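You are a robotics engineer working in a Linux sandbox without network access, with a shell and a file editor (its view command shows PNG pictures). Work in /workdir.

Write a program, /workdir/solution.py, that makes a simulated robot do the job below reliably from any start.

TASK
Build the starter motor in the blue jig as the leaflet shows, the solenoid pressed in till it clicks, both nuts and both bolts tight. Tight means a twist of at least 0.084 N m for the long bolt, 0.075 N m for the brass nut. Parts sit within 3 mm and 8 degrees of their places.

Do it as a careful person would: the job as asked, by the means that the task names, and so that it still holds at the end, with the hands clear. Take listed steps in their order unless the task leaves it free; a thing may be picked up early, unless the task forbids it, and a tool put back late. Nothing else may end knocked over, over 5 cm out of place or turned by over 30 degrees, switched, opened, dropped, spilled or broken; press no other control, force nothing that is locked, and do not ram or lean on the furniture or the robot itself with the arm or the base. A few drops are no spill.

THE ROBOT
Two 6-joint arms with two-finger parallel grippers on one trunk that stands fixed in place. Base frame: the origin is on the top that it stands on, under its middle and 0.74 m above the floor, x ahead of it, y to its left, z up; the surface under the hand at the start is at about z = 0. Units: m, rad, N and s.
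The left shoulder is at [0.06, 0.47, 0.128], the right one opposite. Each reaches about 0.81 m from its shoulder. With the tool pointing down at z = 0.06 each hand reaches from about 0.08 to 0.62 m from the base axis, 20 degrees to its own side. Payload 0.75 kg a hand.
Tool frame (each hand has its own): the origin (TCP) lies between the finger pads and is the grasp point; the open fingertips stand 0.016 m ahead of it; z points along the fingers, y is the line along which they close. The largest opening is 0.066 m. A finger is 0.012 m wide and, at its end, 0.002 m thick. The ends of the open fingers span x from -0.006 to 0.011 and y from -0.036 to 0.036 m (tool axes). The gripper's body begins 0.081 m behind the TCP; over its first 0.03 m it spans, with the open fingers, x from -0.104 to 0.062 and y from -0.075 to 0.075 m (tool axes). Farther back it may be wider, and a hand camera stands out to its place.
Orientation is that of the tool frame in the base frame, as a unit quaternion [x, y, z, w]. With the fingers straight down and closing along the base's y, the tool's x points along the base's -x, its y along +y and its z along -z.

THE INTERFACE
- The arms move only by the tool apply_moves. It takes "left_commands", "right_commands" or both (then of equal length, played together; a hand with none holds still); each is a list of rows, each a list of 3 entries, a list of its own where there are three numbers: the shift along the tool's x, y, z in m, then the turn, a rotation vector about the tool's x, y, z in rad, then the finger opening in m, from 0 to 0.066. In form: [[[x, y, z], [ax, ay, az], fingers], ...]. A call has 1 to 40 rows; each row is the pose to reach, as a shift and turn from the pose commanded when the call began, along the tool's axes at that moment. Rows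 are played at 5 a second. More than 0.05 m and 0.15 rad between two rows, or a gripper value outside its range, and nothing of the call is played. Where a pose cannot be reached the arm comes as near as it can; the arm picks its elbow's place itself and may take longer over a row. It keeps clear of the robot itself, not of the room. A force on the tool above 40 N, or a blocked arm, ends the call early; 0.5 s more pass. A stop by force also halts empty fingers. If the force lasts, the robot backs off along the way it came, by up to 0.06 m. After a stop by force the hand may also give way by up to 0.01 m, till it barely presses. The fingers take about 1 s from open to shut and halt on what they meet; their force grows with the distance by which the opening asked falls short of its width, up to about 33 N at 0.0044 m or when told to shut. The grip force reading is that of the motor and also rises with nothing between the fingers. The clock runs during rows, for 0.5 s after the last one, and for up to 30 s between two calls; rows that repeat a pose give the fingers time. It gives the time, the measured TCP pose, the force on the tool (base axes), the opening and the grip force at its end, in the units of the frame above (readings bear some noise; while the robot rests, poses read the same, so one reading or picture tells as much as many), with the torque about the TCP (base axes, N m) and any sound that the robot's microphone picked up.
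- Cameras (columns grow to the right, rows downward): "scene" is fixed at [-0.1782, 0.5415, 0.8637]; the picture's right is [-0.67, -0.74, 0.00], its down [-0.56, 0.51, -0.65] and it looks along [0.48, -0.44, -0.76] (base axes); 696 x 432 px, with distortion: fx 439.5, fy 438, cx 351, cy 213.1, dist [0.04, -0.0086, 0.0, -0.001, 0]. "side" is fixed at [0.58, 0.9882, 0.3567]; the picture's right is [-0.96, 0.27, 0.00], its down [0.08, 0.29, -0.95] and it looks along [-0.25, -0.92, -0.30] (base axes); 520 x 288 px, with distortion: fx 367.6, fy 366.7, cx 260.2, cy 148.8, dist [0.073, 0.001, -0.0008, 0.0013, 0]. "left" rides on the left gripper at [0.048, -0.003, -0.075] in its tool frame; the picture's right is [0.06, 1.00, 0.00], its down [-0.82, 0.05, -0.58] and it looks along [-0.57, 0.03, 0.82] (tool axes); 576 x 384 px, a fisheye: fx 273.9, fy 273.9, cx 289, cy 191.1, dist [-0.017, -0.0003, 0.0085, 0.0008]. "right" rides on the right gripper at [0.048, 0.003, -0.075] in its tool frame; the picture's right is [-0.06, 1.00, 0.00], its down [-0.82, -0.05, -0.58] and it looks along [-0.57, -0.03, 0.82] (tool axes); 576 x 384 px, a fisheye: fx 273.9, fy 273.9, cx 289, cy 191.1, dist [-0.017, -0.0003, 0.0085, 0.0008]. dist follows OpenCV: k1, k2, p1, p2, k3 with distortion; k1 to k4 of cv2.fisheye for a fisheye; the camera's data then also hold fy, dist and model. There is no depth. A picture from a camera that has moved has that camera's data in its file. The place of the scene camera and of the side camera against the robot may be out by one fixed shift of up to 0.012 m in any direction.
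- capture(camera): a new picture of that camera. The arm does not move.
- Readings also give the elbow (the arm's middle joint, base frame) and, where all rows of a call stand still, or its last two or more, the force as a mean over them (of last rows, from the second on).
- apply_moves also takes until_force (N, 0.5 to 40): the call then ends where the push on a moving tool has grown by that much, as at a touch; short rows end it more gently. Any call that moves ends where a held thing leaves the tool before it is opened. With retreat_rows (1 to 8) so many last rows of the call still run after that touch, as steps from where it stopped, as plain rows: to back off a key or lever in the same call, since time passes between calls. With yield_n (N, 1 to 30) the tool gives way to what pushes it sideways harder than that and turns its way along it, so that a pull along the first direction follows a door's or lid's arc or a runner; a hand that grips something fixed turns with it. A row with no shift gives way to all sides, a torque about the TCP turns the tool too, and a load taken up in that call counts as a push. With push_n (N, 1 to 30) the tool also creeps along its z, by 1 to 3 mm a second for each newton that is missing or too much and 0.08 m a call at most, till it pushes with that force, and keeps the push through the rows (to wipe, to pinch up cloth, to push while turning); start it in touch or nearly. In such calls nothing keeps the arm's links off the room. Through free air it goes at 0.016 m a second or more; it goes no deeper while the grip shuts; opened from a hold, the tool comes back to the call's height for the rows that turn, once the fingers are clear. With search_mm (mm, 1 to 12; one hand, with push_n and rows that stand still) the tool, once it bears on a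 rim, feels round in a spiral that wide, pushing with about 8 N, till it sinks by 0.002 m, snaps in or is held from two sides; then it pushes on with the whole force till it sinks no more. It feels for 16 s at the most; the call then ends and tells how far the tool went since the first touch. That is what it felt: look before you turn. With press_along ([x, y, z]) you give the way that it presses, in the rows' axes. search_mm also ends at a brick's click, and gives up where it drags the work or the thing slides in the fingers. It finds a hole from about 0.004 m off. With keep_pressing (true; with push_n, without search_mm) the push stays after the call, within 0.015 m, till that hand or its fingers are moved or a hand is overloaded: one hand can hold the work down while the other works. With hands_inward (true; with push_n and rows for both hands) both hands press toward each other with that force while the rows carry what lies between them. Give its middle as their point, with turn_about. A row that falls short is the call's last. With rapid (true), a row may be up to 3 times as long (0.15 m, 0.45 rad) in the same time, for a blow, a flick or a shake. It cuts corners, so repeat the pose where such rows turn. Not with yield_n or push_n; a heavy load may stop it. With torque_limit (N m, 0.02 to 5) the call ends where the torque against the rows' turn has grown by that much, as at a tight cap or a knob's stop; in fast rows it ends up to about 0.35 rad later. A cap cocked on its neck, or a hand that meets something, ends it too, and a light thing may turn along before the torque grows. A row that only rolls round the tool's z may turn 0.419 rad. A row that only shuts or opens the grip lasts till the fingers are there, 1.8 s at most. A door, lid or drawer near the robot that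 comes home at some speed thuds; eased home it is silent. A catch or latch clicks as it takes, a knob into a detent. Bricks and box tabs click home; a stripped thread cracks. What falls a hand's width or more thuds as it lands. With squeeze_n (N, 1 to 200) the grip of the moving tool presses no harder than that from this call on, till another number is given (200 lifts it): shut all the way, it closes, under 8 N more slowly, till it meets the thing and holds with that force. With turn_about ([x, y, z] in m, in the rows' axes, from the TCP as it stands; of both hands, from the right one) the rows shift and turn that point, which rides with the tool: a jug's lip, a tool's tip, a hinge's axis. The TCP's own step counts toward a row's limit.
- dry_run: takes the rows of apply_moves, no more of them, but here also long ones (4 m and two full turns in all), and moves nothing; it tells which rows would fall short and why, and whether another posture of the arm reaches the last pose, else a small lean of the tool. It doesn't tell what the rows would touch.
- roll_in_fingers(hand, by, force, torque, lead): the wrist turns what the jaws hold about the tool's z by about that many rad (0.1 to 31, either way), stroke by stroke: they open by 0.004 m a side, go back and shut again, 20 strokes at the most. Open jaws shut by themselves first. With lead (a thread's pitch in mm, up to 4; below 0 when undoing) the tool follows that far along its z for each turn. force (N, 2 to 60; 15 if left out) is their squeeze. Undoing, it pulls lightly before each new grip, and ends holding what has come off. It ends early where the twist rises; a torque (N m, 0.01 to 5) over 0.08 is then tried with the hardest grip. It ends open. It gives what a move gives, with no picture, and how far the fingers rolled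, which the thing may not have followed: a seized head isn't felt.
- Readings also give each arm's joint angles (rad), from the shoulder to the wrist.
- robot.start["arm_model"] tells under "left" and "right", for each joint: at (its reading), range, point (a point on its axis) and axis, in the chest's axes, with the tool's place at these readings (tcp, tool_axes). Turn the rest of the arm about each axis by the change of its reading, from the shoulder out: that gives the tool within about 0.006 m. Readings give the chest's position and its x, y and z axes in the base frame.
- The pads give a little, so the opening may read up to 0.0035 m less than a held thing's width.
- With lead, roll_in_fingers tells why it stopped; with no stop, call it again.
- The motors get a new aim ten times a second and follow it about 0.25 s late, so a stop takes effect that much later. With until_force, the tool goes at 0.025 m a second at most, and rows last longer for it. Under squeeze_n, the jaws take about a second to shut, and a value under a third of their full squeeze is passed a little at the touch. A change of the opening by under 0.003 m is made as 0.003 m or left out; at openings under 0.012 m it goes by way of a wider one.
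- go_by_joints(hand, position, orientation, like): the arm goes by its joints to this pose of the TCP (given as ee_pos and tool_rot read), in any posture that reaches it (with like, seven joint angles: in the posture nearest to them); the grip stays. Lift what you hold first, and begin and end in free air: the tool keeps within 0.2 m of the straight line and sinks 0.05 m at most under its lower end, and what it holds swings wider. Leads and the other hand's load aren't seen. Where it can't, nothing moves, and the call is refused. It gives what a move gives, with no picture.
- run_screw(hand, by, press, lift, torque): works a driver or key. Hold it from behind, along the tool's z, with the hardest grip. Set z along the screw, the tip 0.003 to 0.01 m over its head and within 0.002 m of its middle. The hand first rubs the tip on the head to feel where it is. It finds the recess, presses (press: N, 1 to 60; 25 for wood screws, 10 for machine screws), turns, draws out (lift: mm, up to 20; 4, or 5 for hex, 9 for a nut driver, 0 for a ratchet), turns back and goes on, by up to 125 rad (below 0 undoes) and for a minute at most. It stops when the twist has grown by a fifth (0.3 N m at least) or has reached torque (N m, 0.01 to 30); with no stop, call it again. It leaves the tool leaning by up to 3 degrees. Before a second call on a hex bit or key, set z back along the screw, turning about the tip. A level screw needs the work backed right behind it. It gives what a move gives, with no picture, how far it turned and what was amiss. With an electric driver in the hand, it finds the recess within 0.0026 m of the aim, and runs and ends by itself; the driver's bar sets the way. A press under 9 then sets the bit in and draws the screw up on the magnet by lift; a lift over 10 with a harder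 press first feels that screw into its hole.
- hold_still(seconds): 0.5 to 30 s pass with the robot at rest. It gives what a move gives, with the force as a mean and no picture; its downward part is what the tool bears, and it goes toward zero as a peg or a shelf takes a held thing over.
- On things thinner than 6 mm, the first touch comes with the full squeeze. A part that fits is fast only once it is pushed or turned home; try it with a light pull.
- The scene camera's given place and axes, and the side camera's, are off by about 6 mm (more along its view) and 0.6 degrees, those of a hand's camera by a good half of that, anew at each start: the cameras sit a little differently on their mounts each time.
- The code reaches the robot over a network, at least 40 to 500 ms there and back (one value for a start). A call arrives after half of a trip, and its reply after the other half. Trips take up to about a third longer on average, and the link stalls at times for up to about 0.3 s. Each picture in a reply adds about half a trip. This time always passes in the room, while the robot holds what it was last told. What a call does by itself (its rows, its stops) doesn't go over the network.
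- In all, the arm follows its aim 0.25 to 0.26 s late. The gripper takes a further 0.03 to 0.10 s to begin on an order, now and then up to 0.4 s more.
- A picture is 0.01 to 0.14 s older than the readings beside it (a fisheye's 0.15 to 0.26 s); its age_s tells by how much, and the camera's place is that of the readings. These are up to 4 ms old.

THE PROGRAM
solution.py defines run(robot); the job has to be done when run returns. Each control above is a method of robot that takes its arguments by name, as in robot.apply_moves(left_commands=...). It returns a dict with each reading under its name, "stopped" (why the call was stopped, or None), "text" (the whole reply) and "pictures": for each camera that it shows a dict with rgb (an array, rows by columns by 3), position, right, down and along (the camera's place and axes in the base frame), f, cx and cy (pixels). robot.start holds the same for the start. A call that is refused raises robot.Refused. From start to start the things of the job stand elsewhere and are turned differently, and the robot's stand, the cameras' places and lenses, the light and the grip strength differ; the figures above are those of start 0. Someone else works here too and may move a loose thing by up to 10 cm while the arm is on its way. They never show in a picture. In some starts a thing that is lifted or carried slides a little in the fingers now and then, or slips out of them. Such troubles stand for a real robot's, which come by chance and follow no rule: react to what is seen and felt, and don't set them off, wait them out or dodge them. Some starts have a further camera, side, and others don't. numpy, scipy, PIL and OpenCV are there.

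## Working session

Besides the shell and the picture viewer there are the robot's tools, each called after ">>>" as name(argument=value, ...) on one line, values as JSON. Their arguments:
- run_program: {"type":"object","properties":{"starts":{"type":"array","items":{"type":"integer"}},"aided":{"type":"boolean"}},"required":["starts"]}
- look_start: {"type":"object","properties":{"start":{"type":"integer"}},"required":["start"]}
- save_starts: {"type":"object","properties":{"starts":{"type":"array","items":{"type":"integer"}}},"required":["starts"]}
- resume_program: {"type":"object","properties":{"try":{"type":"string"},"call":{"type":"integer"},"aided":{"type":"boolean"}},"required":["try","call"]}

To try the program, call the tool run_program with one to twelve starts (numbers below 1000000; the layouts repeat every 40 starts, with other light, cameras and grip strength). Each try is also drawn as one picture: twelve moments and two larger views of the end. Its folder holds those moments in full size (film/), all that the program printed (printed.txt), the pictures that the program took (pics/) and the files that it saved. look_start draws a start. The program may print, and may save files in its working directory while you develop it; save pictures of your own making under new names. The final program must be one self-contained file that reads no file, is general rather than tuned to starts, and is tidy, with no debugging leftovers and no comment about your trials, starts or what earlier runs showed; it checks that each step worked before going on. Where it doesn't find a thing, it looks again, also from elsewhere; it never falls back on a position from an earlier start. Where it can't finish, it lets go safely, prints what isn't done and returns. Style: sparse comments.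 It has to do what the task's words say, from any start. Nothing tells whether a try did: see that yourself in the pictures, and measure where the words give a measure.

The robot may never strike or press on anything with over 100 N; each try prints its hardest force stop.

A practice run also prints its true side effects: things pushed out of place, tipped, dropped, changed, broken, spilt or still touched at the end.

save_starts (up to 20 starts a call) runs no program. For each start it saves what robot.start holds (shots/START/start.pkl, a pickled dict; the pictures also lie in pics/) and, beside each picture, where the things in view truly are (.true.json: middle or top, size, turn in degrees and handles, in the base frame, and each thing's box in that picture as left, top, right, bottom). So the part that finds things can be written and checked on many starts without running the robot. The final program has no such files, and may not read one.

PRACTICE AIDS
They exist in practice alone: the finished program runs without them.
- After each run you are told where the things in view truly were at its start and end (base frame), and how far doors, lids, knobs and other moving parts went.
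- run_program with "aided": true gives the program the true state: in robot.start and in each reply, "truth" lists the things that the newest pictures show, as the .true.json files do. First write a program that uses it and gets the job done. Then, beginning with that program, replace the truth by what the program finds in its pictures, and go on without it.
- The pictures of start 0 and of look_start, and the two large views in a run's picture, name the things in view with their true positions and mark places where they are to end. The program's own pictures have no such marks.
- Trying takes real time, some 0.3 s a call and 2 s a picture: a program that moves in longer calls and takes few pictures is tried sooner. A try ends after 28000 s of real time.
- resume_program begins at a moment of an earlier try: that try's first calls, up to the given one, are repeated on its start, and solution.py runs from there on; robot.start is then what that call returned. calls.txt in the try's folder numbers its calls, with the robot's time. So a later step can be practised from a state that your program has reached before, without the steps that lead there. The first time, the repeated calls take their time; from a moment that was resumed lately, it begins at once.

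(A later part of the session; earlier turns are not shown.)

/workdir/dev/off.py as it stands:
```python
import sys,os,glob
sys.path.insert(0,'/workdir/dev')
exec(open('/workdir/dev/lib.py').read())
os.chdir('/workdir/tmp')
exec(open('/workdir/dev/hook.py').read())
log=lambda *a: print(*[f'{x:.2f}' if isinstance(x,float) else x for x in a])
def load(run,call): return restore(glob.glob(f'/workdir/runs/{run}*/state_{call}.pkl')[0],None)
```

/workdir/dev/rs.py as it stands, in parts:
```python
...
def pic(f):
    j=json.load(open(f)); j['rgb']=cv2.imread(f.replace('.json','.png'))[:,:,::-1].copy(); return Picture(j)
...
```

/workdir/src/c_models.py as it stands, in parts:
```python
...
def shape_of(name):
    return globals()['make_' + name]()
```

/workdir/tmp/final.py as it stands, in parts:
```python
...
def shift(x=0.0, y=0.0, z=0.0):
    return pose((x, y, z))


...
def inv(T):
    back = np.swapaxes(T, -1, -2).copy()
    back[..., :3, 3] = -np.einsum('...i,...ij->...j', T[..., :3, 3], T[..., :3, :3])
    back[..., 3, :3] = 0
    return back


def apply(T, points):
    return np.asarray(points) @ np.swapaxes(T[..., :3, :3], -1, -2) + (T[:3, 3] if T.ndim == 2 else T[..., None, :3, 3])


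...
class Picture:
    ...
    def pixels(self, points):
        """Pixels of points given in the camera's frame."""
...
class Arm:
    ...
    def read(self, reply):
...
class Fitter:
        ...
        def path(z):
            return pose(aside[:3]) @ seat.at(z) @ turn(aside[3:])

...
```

```bash
cd /workdir; cat > tmp/t4.py <<'EOF'
import sys; sys.argv=['x']
exec(open('/workdir/dev/rs.py').read())
ims=[]
for run in ('066_start1023','066_start1004','066_start1009','066_start1024','066_start1014','066_start1011'):
    d='/workdir/runs/'+run
    for cam in ('side','scene'):
        f=f'{d}/pics/000_{cam}.json'
        if not os.path.exists(f): continue
        P=pic(f)
        for hand in ('left','right'):
            H=pic(f'{d}/pics/000_{hand}.json'); side=1 if hand=='left' else -1
            M=np.eye(4); M[:3,3]=(0.048,-0.003*side,-0.075); M[:3,:3]=Rotation.from_matrix(np.array([[0.06*side,1,0],[-0.82,0.05*side,-0.58],[-0.57,0.03*side,0.82]]).T).as_matrix()
            T=inv(P.given)@H.given@inv(M); c=apply(T,(0,0,-0.08)); px=P.pixels(c[None])[0]
            if c[2]<0.1 or not (0<px[0]<P.size[0] and 0<px[1]<P.size[1]): continue
            print(run,cam,hand,c,px)
            s=6; im=cv2.resize((255*(P.rgb/255.)**0.6).astype(np.uint8),None,fx=s,fy=s,interpolation=cv2.INTER_CUBIC)
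            for sh,TT in ((shape_of('palm'),T),(shape_of('fingerp'),T@shift(y=0.033)),(shape_of('fingerm'),T@shift(y=-0.033))):
                for u in (P.pixels(apply(TT,sh.points))+0.5)*s: cv2.circle(im,tuple(u.astype(int)),1,(255,0,0),-1)
            r=int(0.13/c[2]*400*s); x,y=(px*s).astype(int); im=cv2.copyMakeBorder(im,r,r,r,r,0)[y:y+2*r,x:x+2*r]; ims.append((c[2],cv2.resize(im,(450,450))))
ims=[i for _,i in sorted(ims,key=lambda e:e[0])[:6]]
cv2.imwrite('/workdir/tmp/o.png',np.vstack([np.hstack(ims[:3]),np.hstack(ims[3:6])])[:,:,::-1])
EOF
python3 tmp/t4.py
```

```text
066_start1023 side left [-0.  -0.3  0.8] [239.7  27.1]
066_start1023 side right [-0.1 -0.3  1.1] [242.   33.2]
066_start1023 scene left [-0.1 -0.3  1.7] [319.5 107.9]
066_start1023 scene right [ 0.1 -0.1  1.6] [402.3 172.4]
066_start1004 side left [-0.  -0.2  0.7] [250.6  35.9]
066_start1004 side right [ 0.2 -0.4  1.4] [310.7  62. ]
066_start1004 scene left [-0.1 -0.4  0.9] [298.6  66.1]
066_start1004 scene right [0.4 0.1 0.7] [565.6 297.5]
066_start1009 side left [-0.3 -0.3  1.4] [176.9  70.7]
066_start1009 side right [ 0.3 -0.1  0.9] [398.6 103.8]
066_start1009 scene left [-0.3 -0.   0.8] [147.7 190.6]
066_start1009 scene right [ 0.2 -0.5  1.2] [438.4  14.2]
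066_start1024 side left [-0.1 -0.2  0.9] [216.6  70.8]
066_start1024 side right [ 0.1 -0.2  1. ] [288.7  72.4]
066_start1024 scene left [-0.1 -0.3  1. ] [320.9  71.8]
066_start1024 scene right [ 0.1 -0.1  0.9] [396.1 151.4]
066_start1014 side left [-0.1 -0.4  1.3] [231.6  33.1]
066_start1014 side right [ 0.2 -0.   0.5] [422.4 112.9]
066_start1014 scene left [-0.2 -0.4  1.5] [275.9  72.8]
066_start1014 scene right [0.4 0.1 1. ] [583.9 277. ]
066_start1011 side left [-0.1 -0.3  1.4] [221.3  71.6]
066_start1011 side right [ 0.2 -0.2  1.2] [314.2  76. ]
066_start1011 scene left [-0.1 -0.1  0.8] [291.2 132.6]
066_start1011 scene right [-0.4 -0.4  1. ] [179.5  40.4]
```

View /workdir/tmp/o.png

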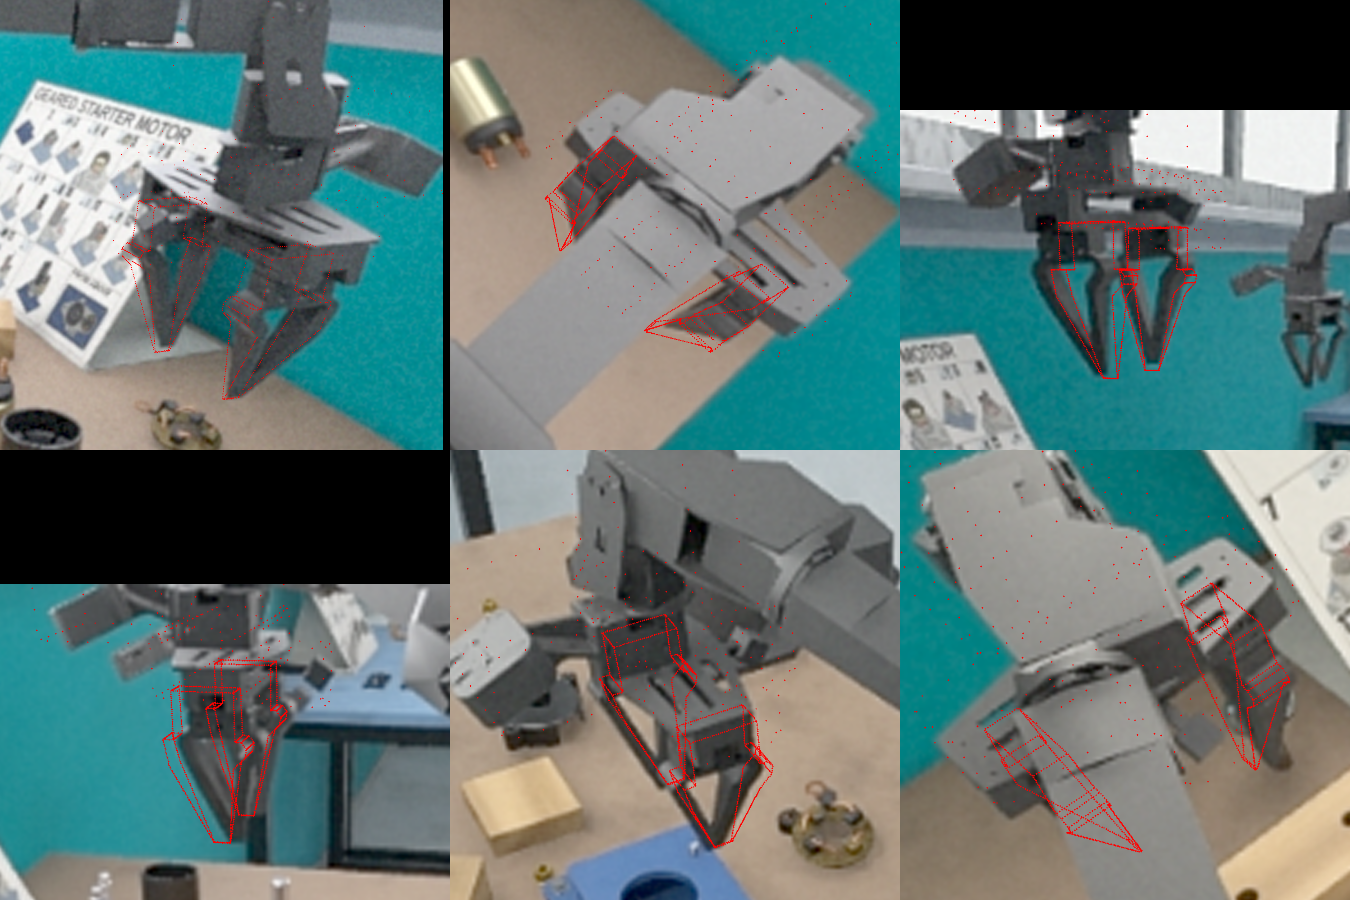

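```bash
cd /workdir; wc -l src/*.py; cat src/h_plan.py
```

```text
   110 src/a_geom.py
   208 src/b_solid.py
   168 src/c_models.py
   254 src/d_vision.py
   283 src/e_arm.py
   271 src/f_room.py
   182 src/g_look.py
   278 src/h_plan.py
   386 src/i_skills.py
   163 src/j_screws.py
   323 src/k_find.py
   126 src/k_survey.py
   179 src/l_job.py
  2931 total


# ---------------------------------------------------------------- choosing grasps

BACK, HOVER = 0.055, 0.018
AZIMUTHS = np.arange(0, 360, 15)
TILTS = (0, 10, 20, 30, 40, 50, 60, 75, 90)
PICKING = ((0, 0.02, 0), (0, 0.012, 0.2), (0, 0.007, 0.6), (0.002, 0.012, 1.0), (0.002, 0.007, 1.4), (0.005, 0.012, 1.8))


class Pinch:
    """A band of a part (mm), from where the fingertips end, to close on along its y turned by one of these angles."""

    def __init__(self, end, back, width, at=(0, 0), angles=AZIMUTHS, tilt=90, cost=0.0):
        self.end, self.length, self.width = shift(*np.r_[at, end] * MM) @ ry(np.pi * (back < end)), abs(back - end) * MM, width * MM
        self.angles, self.tilt, self.cost, self.flips = angles, tilt, cost, (0, np.pi) if any(at) else (0,)

    def tool(self, tilt, flip):
        along = np.clip(self.length / 2, 0.003, 0.008)
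        height = along * np.cos(tilt) + PAD_HALF * abs(np.sin(tilt))
        return self.end @ shift(z=height) @ rz(flip) @ ry(tilt) @ DOWN @ shift(-PAD, 0, along - TIP)


class Part:
    def __init__(self, weight, pinches, keyed=False, stands=True):
        self.weight, self.keyed, self.stands = weight, keyed, stands
        kinds = [(pinch, tilt, flip) for pinch in pinches for flip in pinch.flips
                 for tilt in sorted({*TILTS, *np.negative(TILTS)}) if abs(tilt) <= pinch.tilt]
        self.pinches = [kind[0] for kind in kinds]
        self.picking = [way for way in PICKING if way[0] < pinches[0].length - 0.0035]
        self.tools = spin(2, AZIMUTHS * DEG)[:, None] @ [pinch.tool(tilt * DEG, flip) for pinch, tilt, flip in kinds]
        self.widths = np.tile([pinch.width for pinch in self.pinches], (len(AZIMUTHS), 1))
        self.merit = np.array([np.where(np.isin(AZIMUTHS, pinch.angles), -pinch.cost - abs(tilt) / 50, -np.inf)
                               for pinch, tilt, _ in kinds]).T


SIXTHS, ASKEW = range(0, 360, 60), range(15, 360, 30)
PARTS = {
    'nose': Part(3, [Pinch(55, 66.6, 18.3, (0, 39.6), [270], 50), Pinch(55, 66.6, 6.1, (0, 33.5), range(45, 136, 15), 50, 0.3),
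                     Pinch(11, 0, 49.4, tilt=50)], keyed=True),
    'pinion': Part(2, [Pinch(63, 76, 25.8), Pinch(42, 56, 39.2, cost=0.5), Pinch(50, 36, 39.2, tilt=60)]),
    'ring': Part(0.5, [Pinch(14, 25, 60, tilt=60), Pinch(11, 0, 60, tilt=60)]),
    'carrier': Part(1, [Pinch(67.7, 76, 32.1, (-7.6, 0), [90, 210, 330], 50), Pinch(56, 65, 43.8, cost=0.5),
                        Pinch(42, 26, 11, tilt=60)], stands=False),
    'planet': Part(0.2, [Pinch(4, 12, 18, tilt=60)]),
    'bearing': Part(0.3, [Pinch(3, 10.5, 21, tilt=40)]),
    'armature': Part(4, [Pinch(91, 107, 27.8), Pinch(52, 70, 44.4, cost=0.5)], stands=False),
    'barrel': Part(5.7, [Pinch(73, 90, 2.5, (0, 31.3), tilt=50)]),
    'plunger': Part(1.3, [Pinch(29, 44, 21.8)]),
    'solenoid': Part(6, [Pinch(47, 63, 53), Pinch(38, 54, 53, cost=0.1)], keyed=True),
    'brushes': Part(0.5, [Pinch(3, 11.6, 55.6, angles=[45, 135, 225, 315], tilt=50)], keyed=True),
    'cover': Part(0.7, [Pinch(27, 37.5, 20.2, tilt=50)], keyed=True),
    'nut': Part(0.1, [Pinch(3, 9, 12.8, angles=SIXTHS, tilt=50), Pinch(3, 9, 12.8, angles=ASKEW, tilt=50, cost=0.5),
                      Pinch(5, -1, 16.6, tilt=50)]),
    'bolt': Part(0.2, [Pinch(127.5, 134, 10.4, angles=SIXTHS, tilt=50), Pinch(127.5, 134, 10.4, angles=ASKEW, tilt=50, cost=0.5)],
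                 stands=False),
}


LIFT = 0.03
REGRASP = 1.5
ANCHORS = [(0.19, 0), *[(x, side * y) for x, y in ((0.2, 0.16), (0.36, 0.2), (0.32, 0.34), (0.46, 0.1), (0.48, 0.33))
                        for side in (1, -1)]]


class Seat:
    """Where a part goes, in mm on another one: the heights at which to line it up, and how far it may slide home alone."""

    def __init__(self, name, on, place, gates, drop=0, slop=2.5, through=None, hides=()):
        self.name, self.place, self.gates = name, np.array(place) * MM, np.array(gates) * MM
        self.slop, self.hides, self.names = slop * MM, hides, (on, through or on)
        self.ways = [(height * MM, 0.006, height / 12) for height in np.linspace(0, drop, drop // 3 + 1)]
        self.on = self.socket = self.thing = self.screwing = None
        self.yaw, self.catches = 0.0, 0

    def find_in(self, room):
        self.on, self.socket = (room.named(name)[0] for name in self.names)

    def at(self, height):
        """The part's pose at this height over the seat; high up, it is in line with the ear that it has to enter."""
        T = upright(self.on.T) @ pose(self.place)
        if self.socket is not self.on:
            share = np.clip((height - 0.045) / 0.055, 0, 1)
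            T = T @ between(EZ, unit(apply(inv(T), self.ear) * (share, share, 1)))
        return T @ shift(z=height) @ rz(self.yaw)

    @property
    def ear(self):
        return apply(self.socket.T, (*self.place[:2], 0.015))


def reachable(arm, tools, rise, load=0.0):
    """How easily the arm reaches these tool poses and those behind and above them: 0 at best, -inf if not at all."""
    poses = np.array([tools, tools @ shift(z=-BACK), shift(z=rise) @ tools])
    q, plinth = arm.solve(poses), (*arm.shoulder[:2, 3], 0.045)
    reach, strain = slack(q).min(0), np.maximum(moment(q[0], load) - arm.ease, 0)
    away = (np.linalg.norm(apply(poses, HAND_BALLS[:, :3]) - plinth, axis=-1) - HAND_BALLS[:, 3]).min((0, -1))
    ease = np.minimum(reach / 0.25 - 1, 0) - 0.5 * strain ** 2 - np.maximum(0.13 - away, 0) / 0.008
    return np.where((reach > 0.03) & (np.abs(q - q[0]).max((0, -1)) < 0.9), ease, -np.inf)


def rate(room, arm, tools, widths, rise, ways, skip=(), wanted=True, least=0.0003, load=0.0):
    """Rates tool poses, each with the best of the (height, spare opening, cost) ways that leave the hand room."""
    score = np.where(wanted, reachable(arm, tools, rise, load), -np.inf)
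    roomy, chosen = np.full(score.shape, -np.inf), np.zeros((*score.shape, 2))
    for height, spare, cost in ways:
        for width in np.unique(widths):
            k = np.isfinite(score) & (widths == width) & (roomy < -cost)
            if k.any():
                free = np.full(k.sum(), 0.004)
                for back in (0, 0.015, 0.035, BACK):
                    live = free > least
                    if live.any():
                        q = arm.solve(shift(z=height) @ tools[k][live] @ shift(z=-back))
                        free[live] = np.minimum(free[live], room.clearance(
                            arm, q, min(width + spare, OPEN), 0.004, skip, np.zeros((0, 4)), load=False))
                merit = np.where(free > least, free / 0.004 - 1 - cost, -np.inf)
                chosen[k] = np.where((merit > roomy[k])[:, None], (height, spare), chosen[k])
                roomy[k] = np.maximum(roomy[k], merit)
    return score + roomy, chosen


def has_room(room, arm, tool, width, ways):
    return np.isfinite(rate(room, arm, tool[None], np.array([width]), 0.01, ways, least=-0.001)[0][0])


def swing(thing, T, tools):
    """The cost of the part's weight turning it about the fingers' closing line."""
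    lever = apply(T, thing.shape.centre) - (tools @ (PAD, 0, 0.01, 1))[..., :3]
    return (PARTS[thing.name].weight * (np.cross(lever, EZ) * tools[..., :3, 1]).sum(-1) / 0.06) ** 2


def roll_of(q):
    return q[..., 5] - q[..., 0]


def free_spots(room, thing, attitude):
    """Places on the bench with room for the part in this attitude, from one side to the other."""
    radius = np.linalg.norm(apply(attitude, thing.shape.skin)[:, :2], axis=1).max()
    grid = np.stack(np.meshgrid(np.arange(0.14, 0.6, 0.01), np.arange(-0.45, 0.46, 0.01)), -1).reshape(-1, 2)
    taken = np.concatenate([apply(t.T, t.shape.skin[:400])[:, :2] for t in room.things if t is not thing])
    free = np.minimum(cKDTree(taken).query(grid)[0],
                      (np.linalg.norm(grid[:, None] - room.posts[:, :2], axis=-1) - room.posts[:, 3]).min(1)) - radius
    merit = np.where(free > 0.015, np.minimum(free, 0.07), -1) - 0.35 * np.linalg.norm(grid - np.array(ANCHORS)[:, None], axis=-1)
    return thinned(grid[merit.argmax(1)], 0.05)


class Plan:
    """The ways to bring a part to its seat: at once, or by setting it down to take it anew."""

    def __init__(self, room, thing, seat):
        self.room, self.thing, self.seat, self.part = room, thing, seat, PARTS[thing.name]
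        for arm in room.arms:
            arm.forget()
        seat.yaw, self.lift = 0.0, room.lift(thing)
        self.seats = np.array([rate(room, arm, seat.at(0) @ self.part.tools, self.part.widths, seat.gates[0] + HOVER, seat.ways,
                                    [thing], np.isfinite(self.part.merit) | (not self.part.keyed), load=0.8 * self.part.weight)[0]
                               for arm in room.arms])
        self.seat_rolls = np.array([roll_of(arm.solve(seat.at(0) @ self.part.tools)) for arm in room.arms])
        self.rests, self.up = None, next((-arm.grip[2, :3] for arm in room.arms if arm.held is thing), thing.T[2, :3])

    def grasps(self, T, lift=LIFT, wanted=True, least=0.0003):
        """Rates every grasp of both arms for the part at this pose."""
        part, was = self.part, self.thing.T
        self.thing.T, held = T, [arm.held for arm in self.room.arms]
        for arm in self.room.arms:
            arm.held = None
        scores, ways = zip(*(rate(self.room, arm, T @ part.tools, part.widths, lift, part.picking, least=least,
                                  wanted=np.isfinite(part.merit) & wanted, load=part.weight) for arm in self.room.arms))
        for arm, thing in zip(self.room.arms, held):
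            arm.held = thing
        self.thing.T = was
        return np.array(scores) - swing(self.thing, T, T @ part.tools), np.array(ways)

    def straight_in(self, T):
        """Rates every grasp for the way from this pose to the seat."""
        rolls = np.array([roll_of(arm.solve(T @ self.part.tools)) for arm in self.room.arms])
        if self.part.keyed:
            return self.part.merit + self.seats - 0.04 * (rolls - self.seat_rolls) ** 2
        return self.part.merit + (self.seats[:, None] - 0.04 * (rolls[:, :, None] - self.seat_rolls[:, None]) ** 2).max(2)

    def lay_out(self):
        """Lists poses in which to set the part down, and rates grasps there by reach alone."""
        thing, part, shape = self.thing, self.part, self.thing.shape
        attitudes = [shape.resting(EZ)] * part.stands
        for up in (self.up, unit(self.up * [1, 1, 0] + 1e-3 * EX)):
            rest = shape.resting(up)
            if 1 < lean_of(rest) < 2.4 and len(attitudes) == part.stands:
                attitudes.append(rest)
        self.rests, tables = [], []
        for rest in attitudes:
            tools = rest @ part.tools
            lowest = np.array([[(hand_points(width + 0.012)[0] @ T[2, :3]).min() + T[2, 3] for T, width in zip(*row)]
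                               for row in zip(tools, part.widths)])
            k = np.isfinite(part.merit) & (lowest > -0.003) & (tools[..., 2, 3] - HAND * tools[..., 2, 2] > LINK_RADIUS)
            for spot in free_spots(self.room, thing, rest):
                for yaw in np.arange(12) * np.pi / 6:
                    T, table = shift(*spot) @ rz(yaw), np.full((2, *k.shape), -np.inf, 'f4')
                    table[:, k] = [reachable(arm, T @ tools[k], LIFT, part.weight) for arm in self.room.arms]
                    table[:, k] -= swing(thing, rest, tools[k])
                    self.rests.append(T @ rest)
                    tables.append(table)
        self.rests, self.tables = np.array(self.rests), np.array(tables)
        self.checked = np.zeros(len(tables), bool)
        self.last_leg = np.array([(table + self.straight_in(T)).max() for T, table in zip(self.rests, tables)])

    def best_rest(self, arrival):
        """The best pose to set the part down in, given the rating of the way to each; with its rating."""
        if self.rests is None:
            self.lay_out()
        for _ in range(40):
            onward = (self.tables + self.last_leg[:, None, None, None]).max(0) + self.part.merit - REGRASP
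            score = arrival() + np.maximum(self.last_leg, (self.tables + onward).max((1, 2, 3))) - REGRASP
            n = score.argmax()
            if self.checked[n] or not np.isfinite(score[n]):
                return n, score[n]
            self.tables[n], self.checked[n] = self.grasps(self.rests[n], LIFT, np.isfinite(self.tables[n]).any(0))[0], True
            self.last_leg[n] = (self.tables[n] + self.straight_in(self.rests[n])).max()
        score = np.where(self.checked, score, -np.inf)
        return score.argmax(), score.max()

    def pick(self, failed):
        """The arm, the grasp, its (height, spare opening), and whether it leads straight to the seat."""
        picks, ways = self.grasps(self.thing.T, self.lift)
        if not np.isfinite(picks).any():
            picks, ways = self.grasps(self.thing.T, self.lift, least=-0.002)
        turns = self.part.tools[..., :3, :3]
        for arm, k in failed:
            picks[self.room.arms.index(arm)] -= 0.1 + 0.7 * np.exp(4 * ((turns * turns[k]).sum((-1, -2)) - 3))
        if self.up[2] < -0.7:
            slanted = picks.max(0) - 9 * (turns[..., 2, 2] > 0.8)
            self.up = unit(turns[np.unravel_index(slanted.argmax(), slanted.shape)][:, 2] * [-1, -1, 0] + 1e-3 * EX)
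        score, direct = picks + self.straight_in(self.thing.T), True
        if score.max() < -REGRASP - 1 and np.isfinite(picks).any():
            n, worth = self.best_rest(lambda: (self.tables + picks + self.part.merit).max((1, 2, 3)))
            if worth > score.max():
                score, direct = picks + self.part.merit + self.tables[n], False
        if not np.isfinite(score.max()):
            self.thing.lost = True
            raise Trouble(f'no grasp was found for the {self.thing.name}')
        side, *k = np.unravel_index(score.argmax(), score.shape)
        log('plan', self.room.arms[side].name, k, direct, score.max(), self.part.merit[tuple(k)], ways[side][tuple(k)] / MM)
        return self.room.arms[side], tuple(k), ways[side][tuple(k)], direct

    def reach_with(self, arm, goals, rise, ways):
        """Rates these poses of the held part for the grip that the arm has on it."""
        tools = goals @ inv(arm.grip)
        score, chosen = rate(self.room, arm, tools, np.full(len(goals), arm.width), rise, ways, load=0.8 * arm.load)
        return score - 0.04 * (roll_of(arm.solve(tools)) - roll_of(arm.q)) ** 2, chosen

    def way_in(self, arm):
        """Turns the seat to suit the present grip; gives the (height, spare opening) to let go at, if it can be reached."""
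        seat = self.seat
        seat.yaw = 0.0
        yaws = np.zeros(1) if self.part.keyed else np.arange(48) * np.pi / 24
        score, ways = self.reach_with(arm, seat.at(0) @ spin(2, yaws), seat.gates[0] + HOVER, seat.ways)
        log('insert', score.max(), ways[score.argmax()] / MM)
        seat.yaw = yaws[score.argmax()]
        return tuple(ways[score.argmax()]) if np.isfinite(score.max()) else None

    def goal_on_bench(self, arm):
        """Where to set the held part down, and how; if it can't be brought to rest, it is lowered as it is held."""
        if self.rests is None:
            self.lay_out()
        ways = [(0, 0.012, 0), (0, 0.006, 0.3), (0.004, 0.006, 1.5)]
        goals, (arrival, chosen) = self.rests, self.reach_with(arm, self.rests, LIFT, ways)
        n, worth = self.best_rest(lambda: arrival)
        if not np.isfinite(arrival).any():
            shape, held = self.thing.shape, pose(axes=arm.part[:3, :3])
            held[:3, 3] = -np.r_[apply(held, shape.middle)[:2], apply(held, shape.skin)[:, 2].min()]
            spots = free_spots(self.room, self.thing, held)
            goals = np.concatenate([shift(*spot) @ spin(2, AZIMUTHS * DEG) @ held for spot in spots])
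            arrival, chosen = self.reach_with(arm, goals, LIFT, [*ways, (0.01, 0.006, 3), (0.02, 0.006, 5)])
        n = n if np.isfinite(worth) else arrival.argmax()
        log('rest', worth, tw(goals[n]), arrival[n], self.checked.sum())
        if not np.isfinite(arrival[n]):
            raise Trouble(f'no place was found to set the {self.thing.name} down')
        return goals[n], chosen[n]
```

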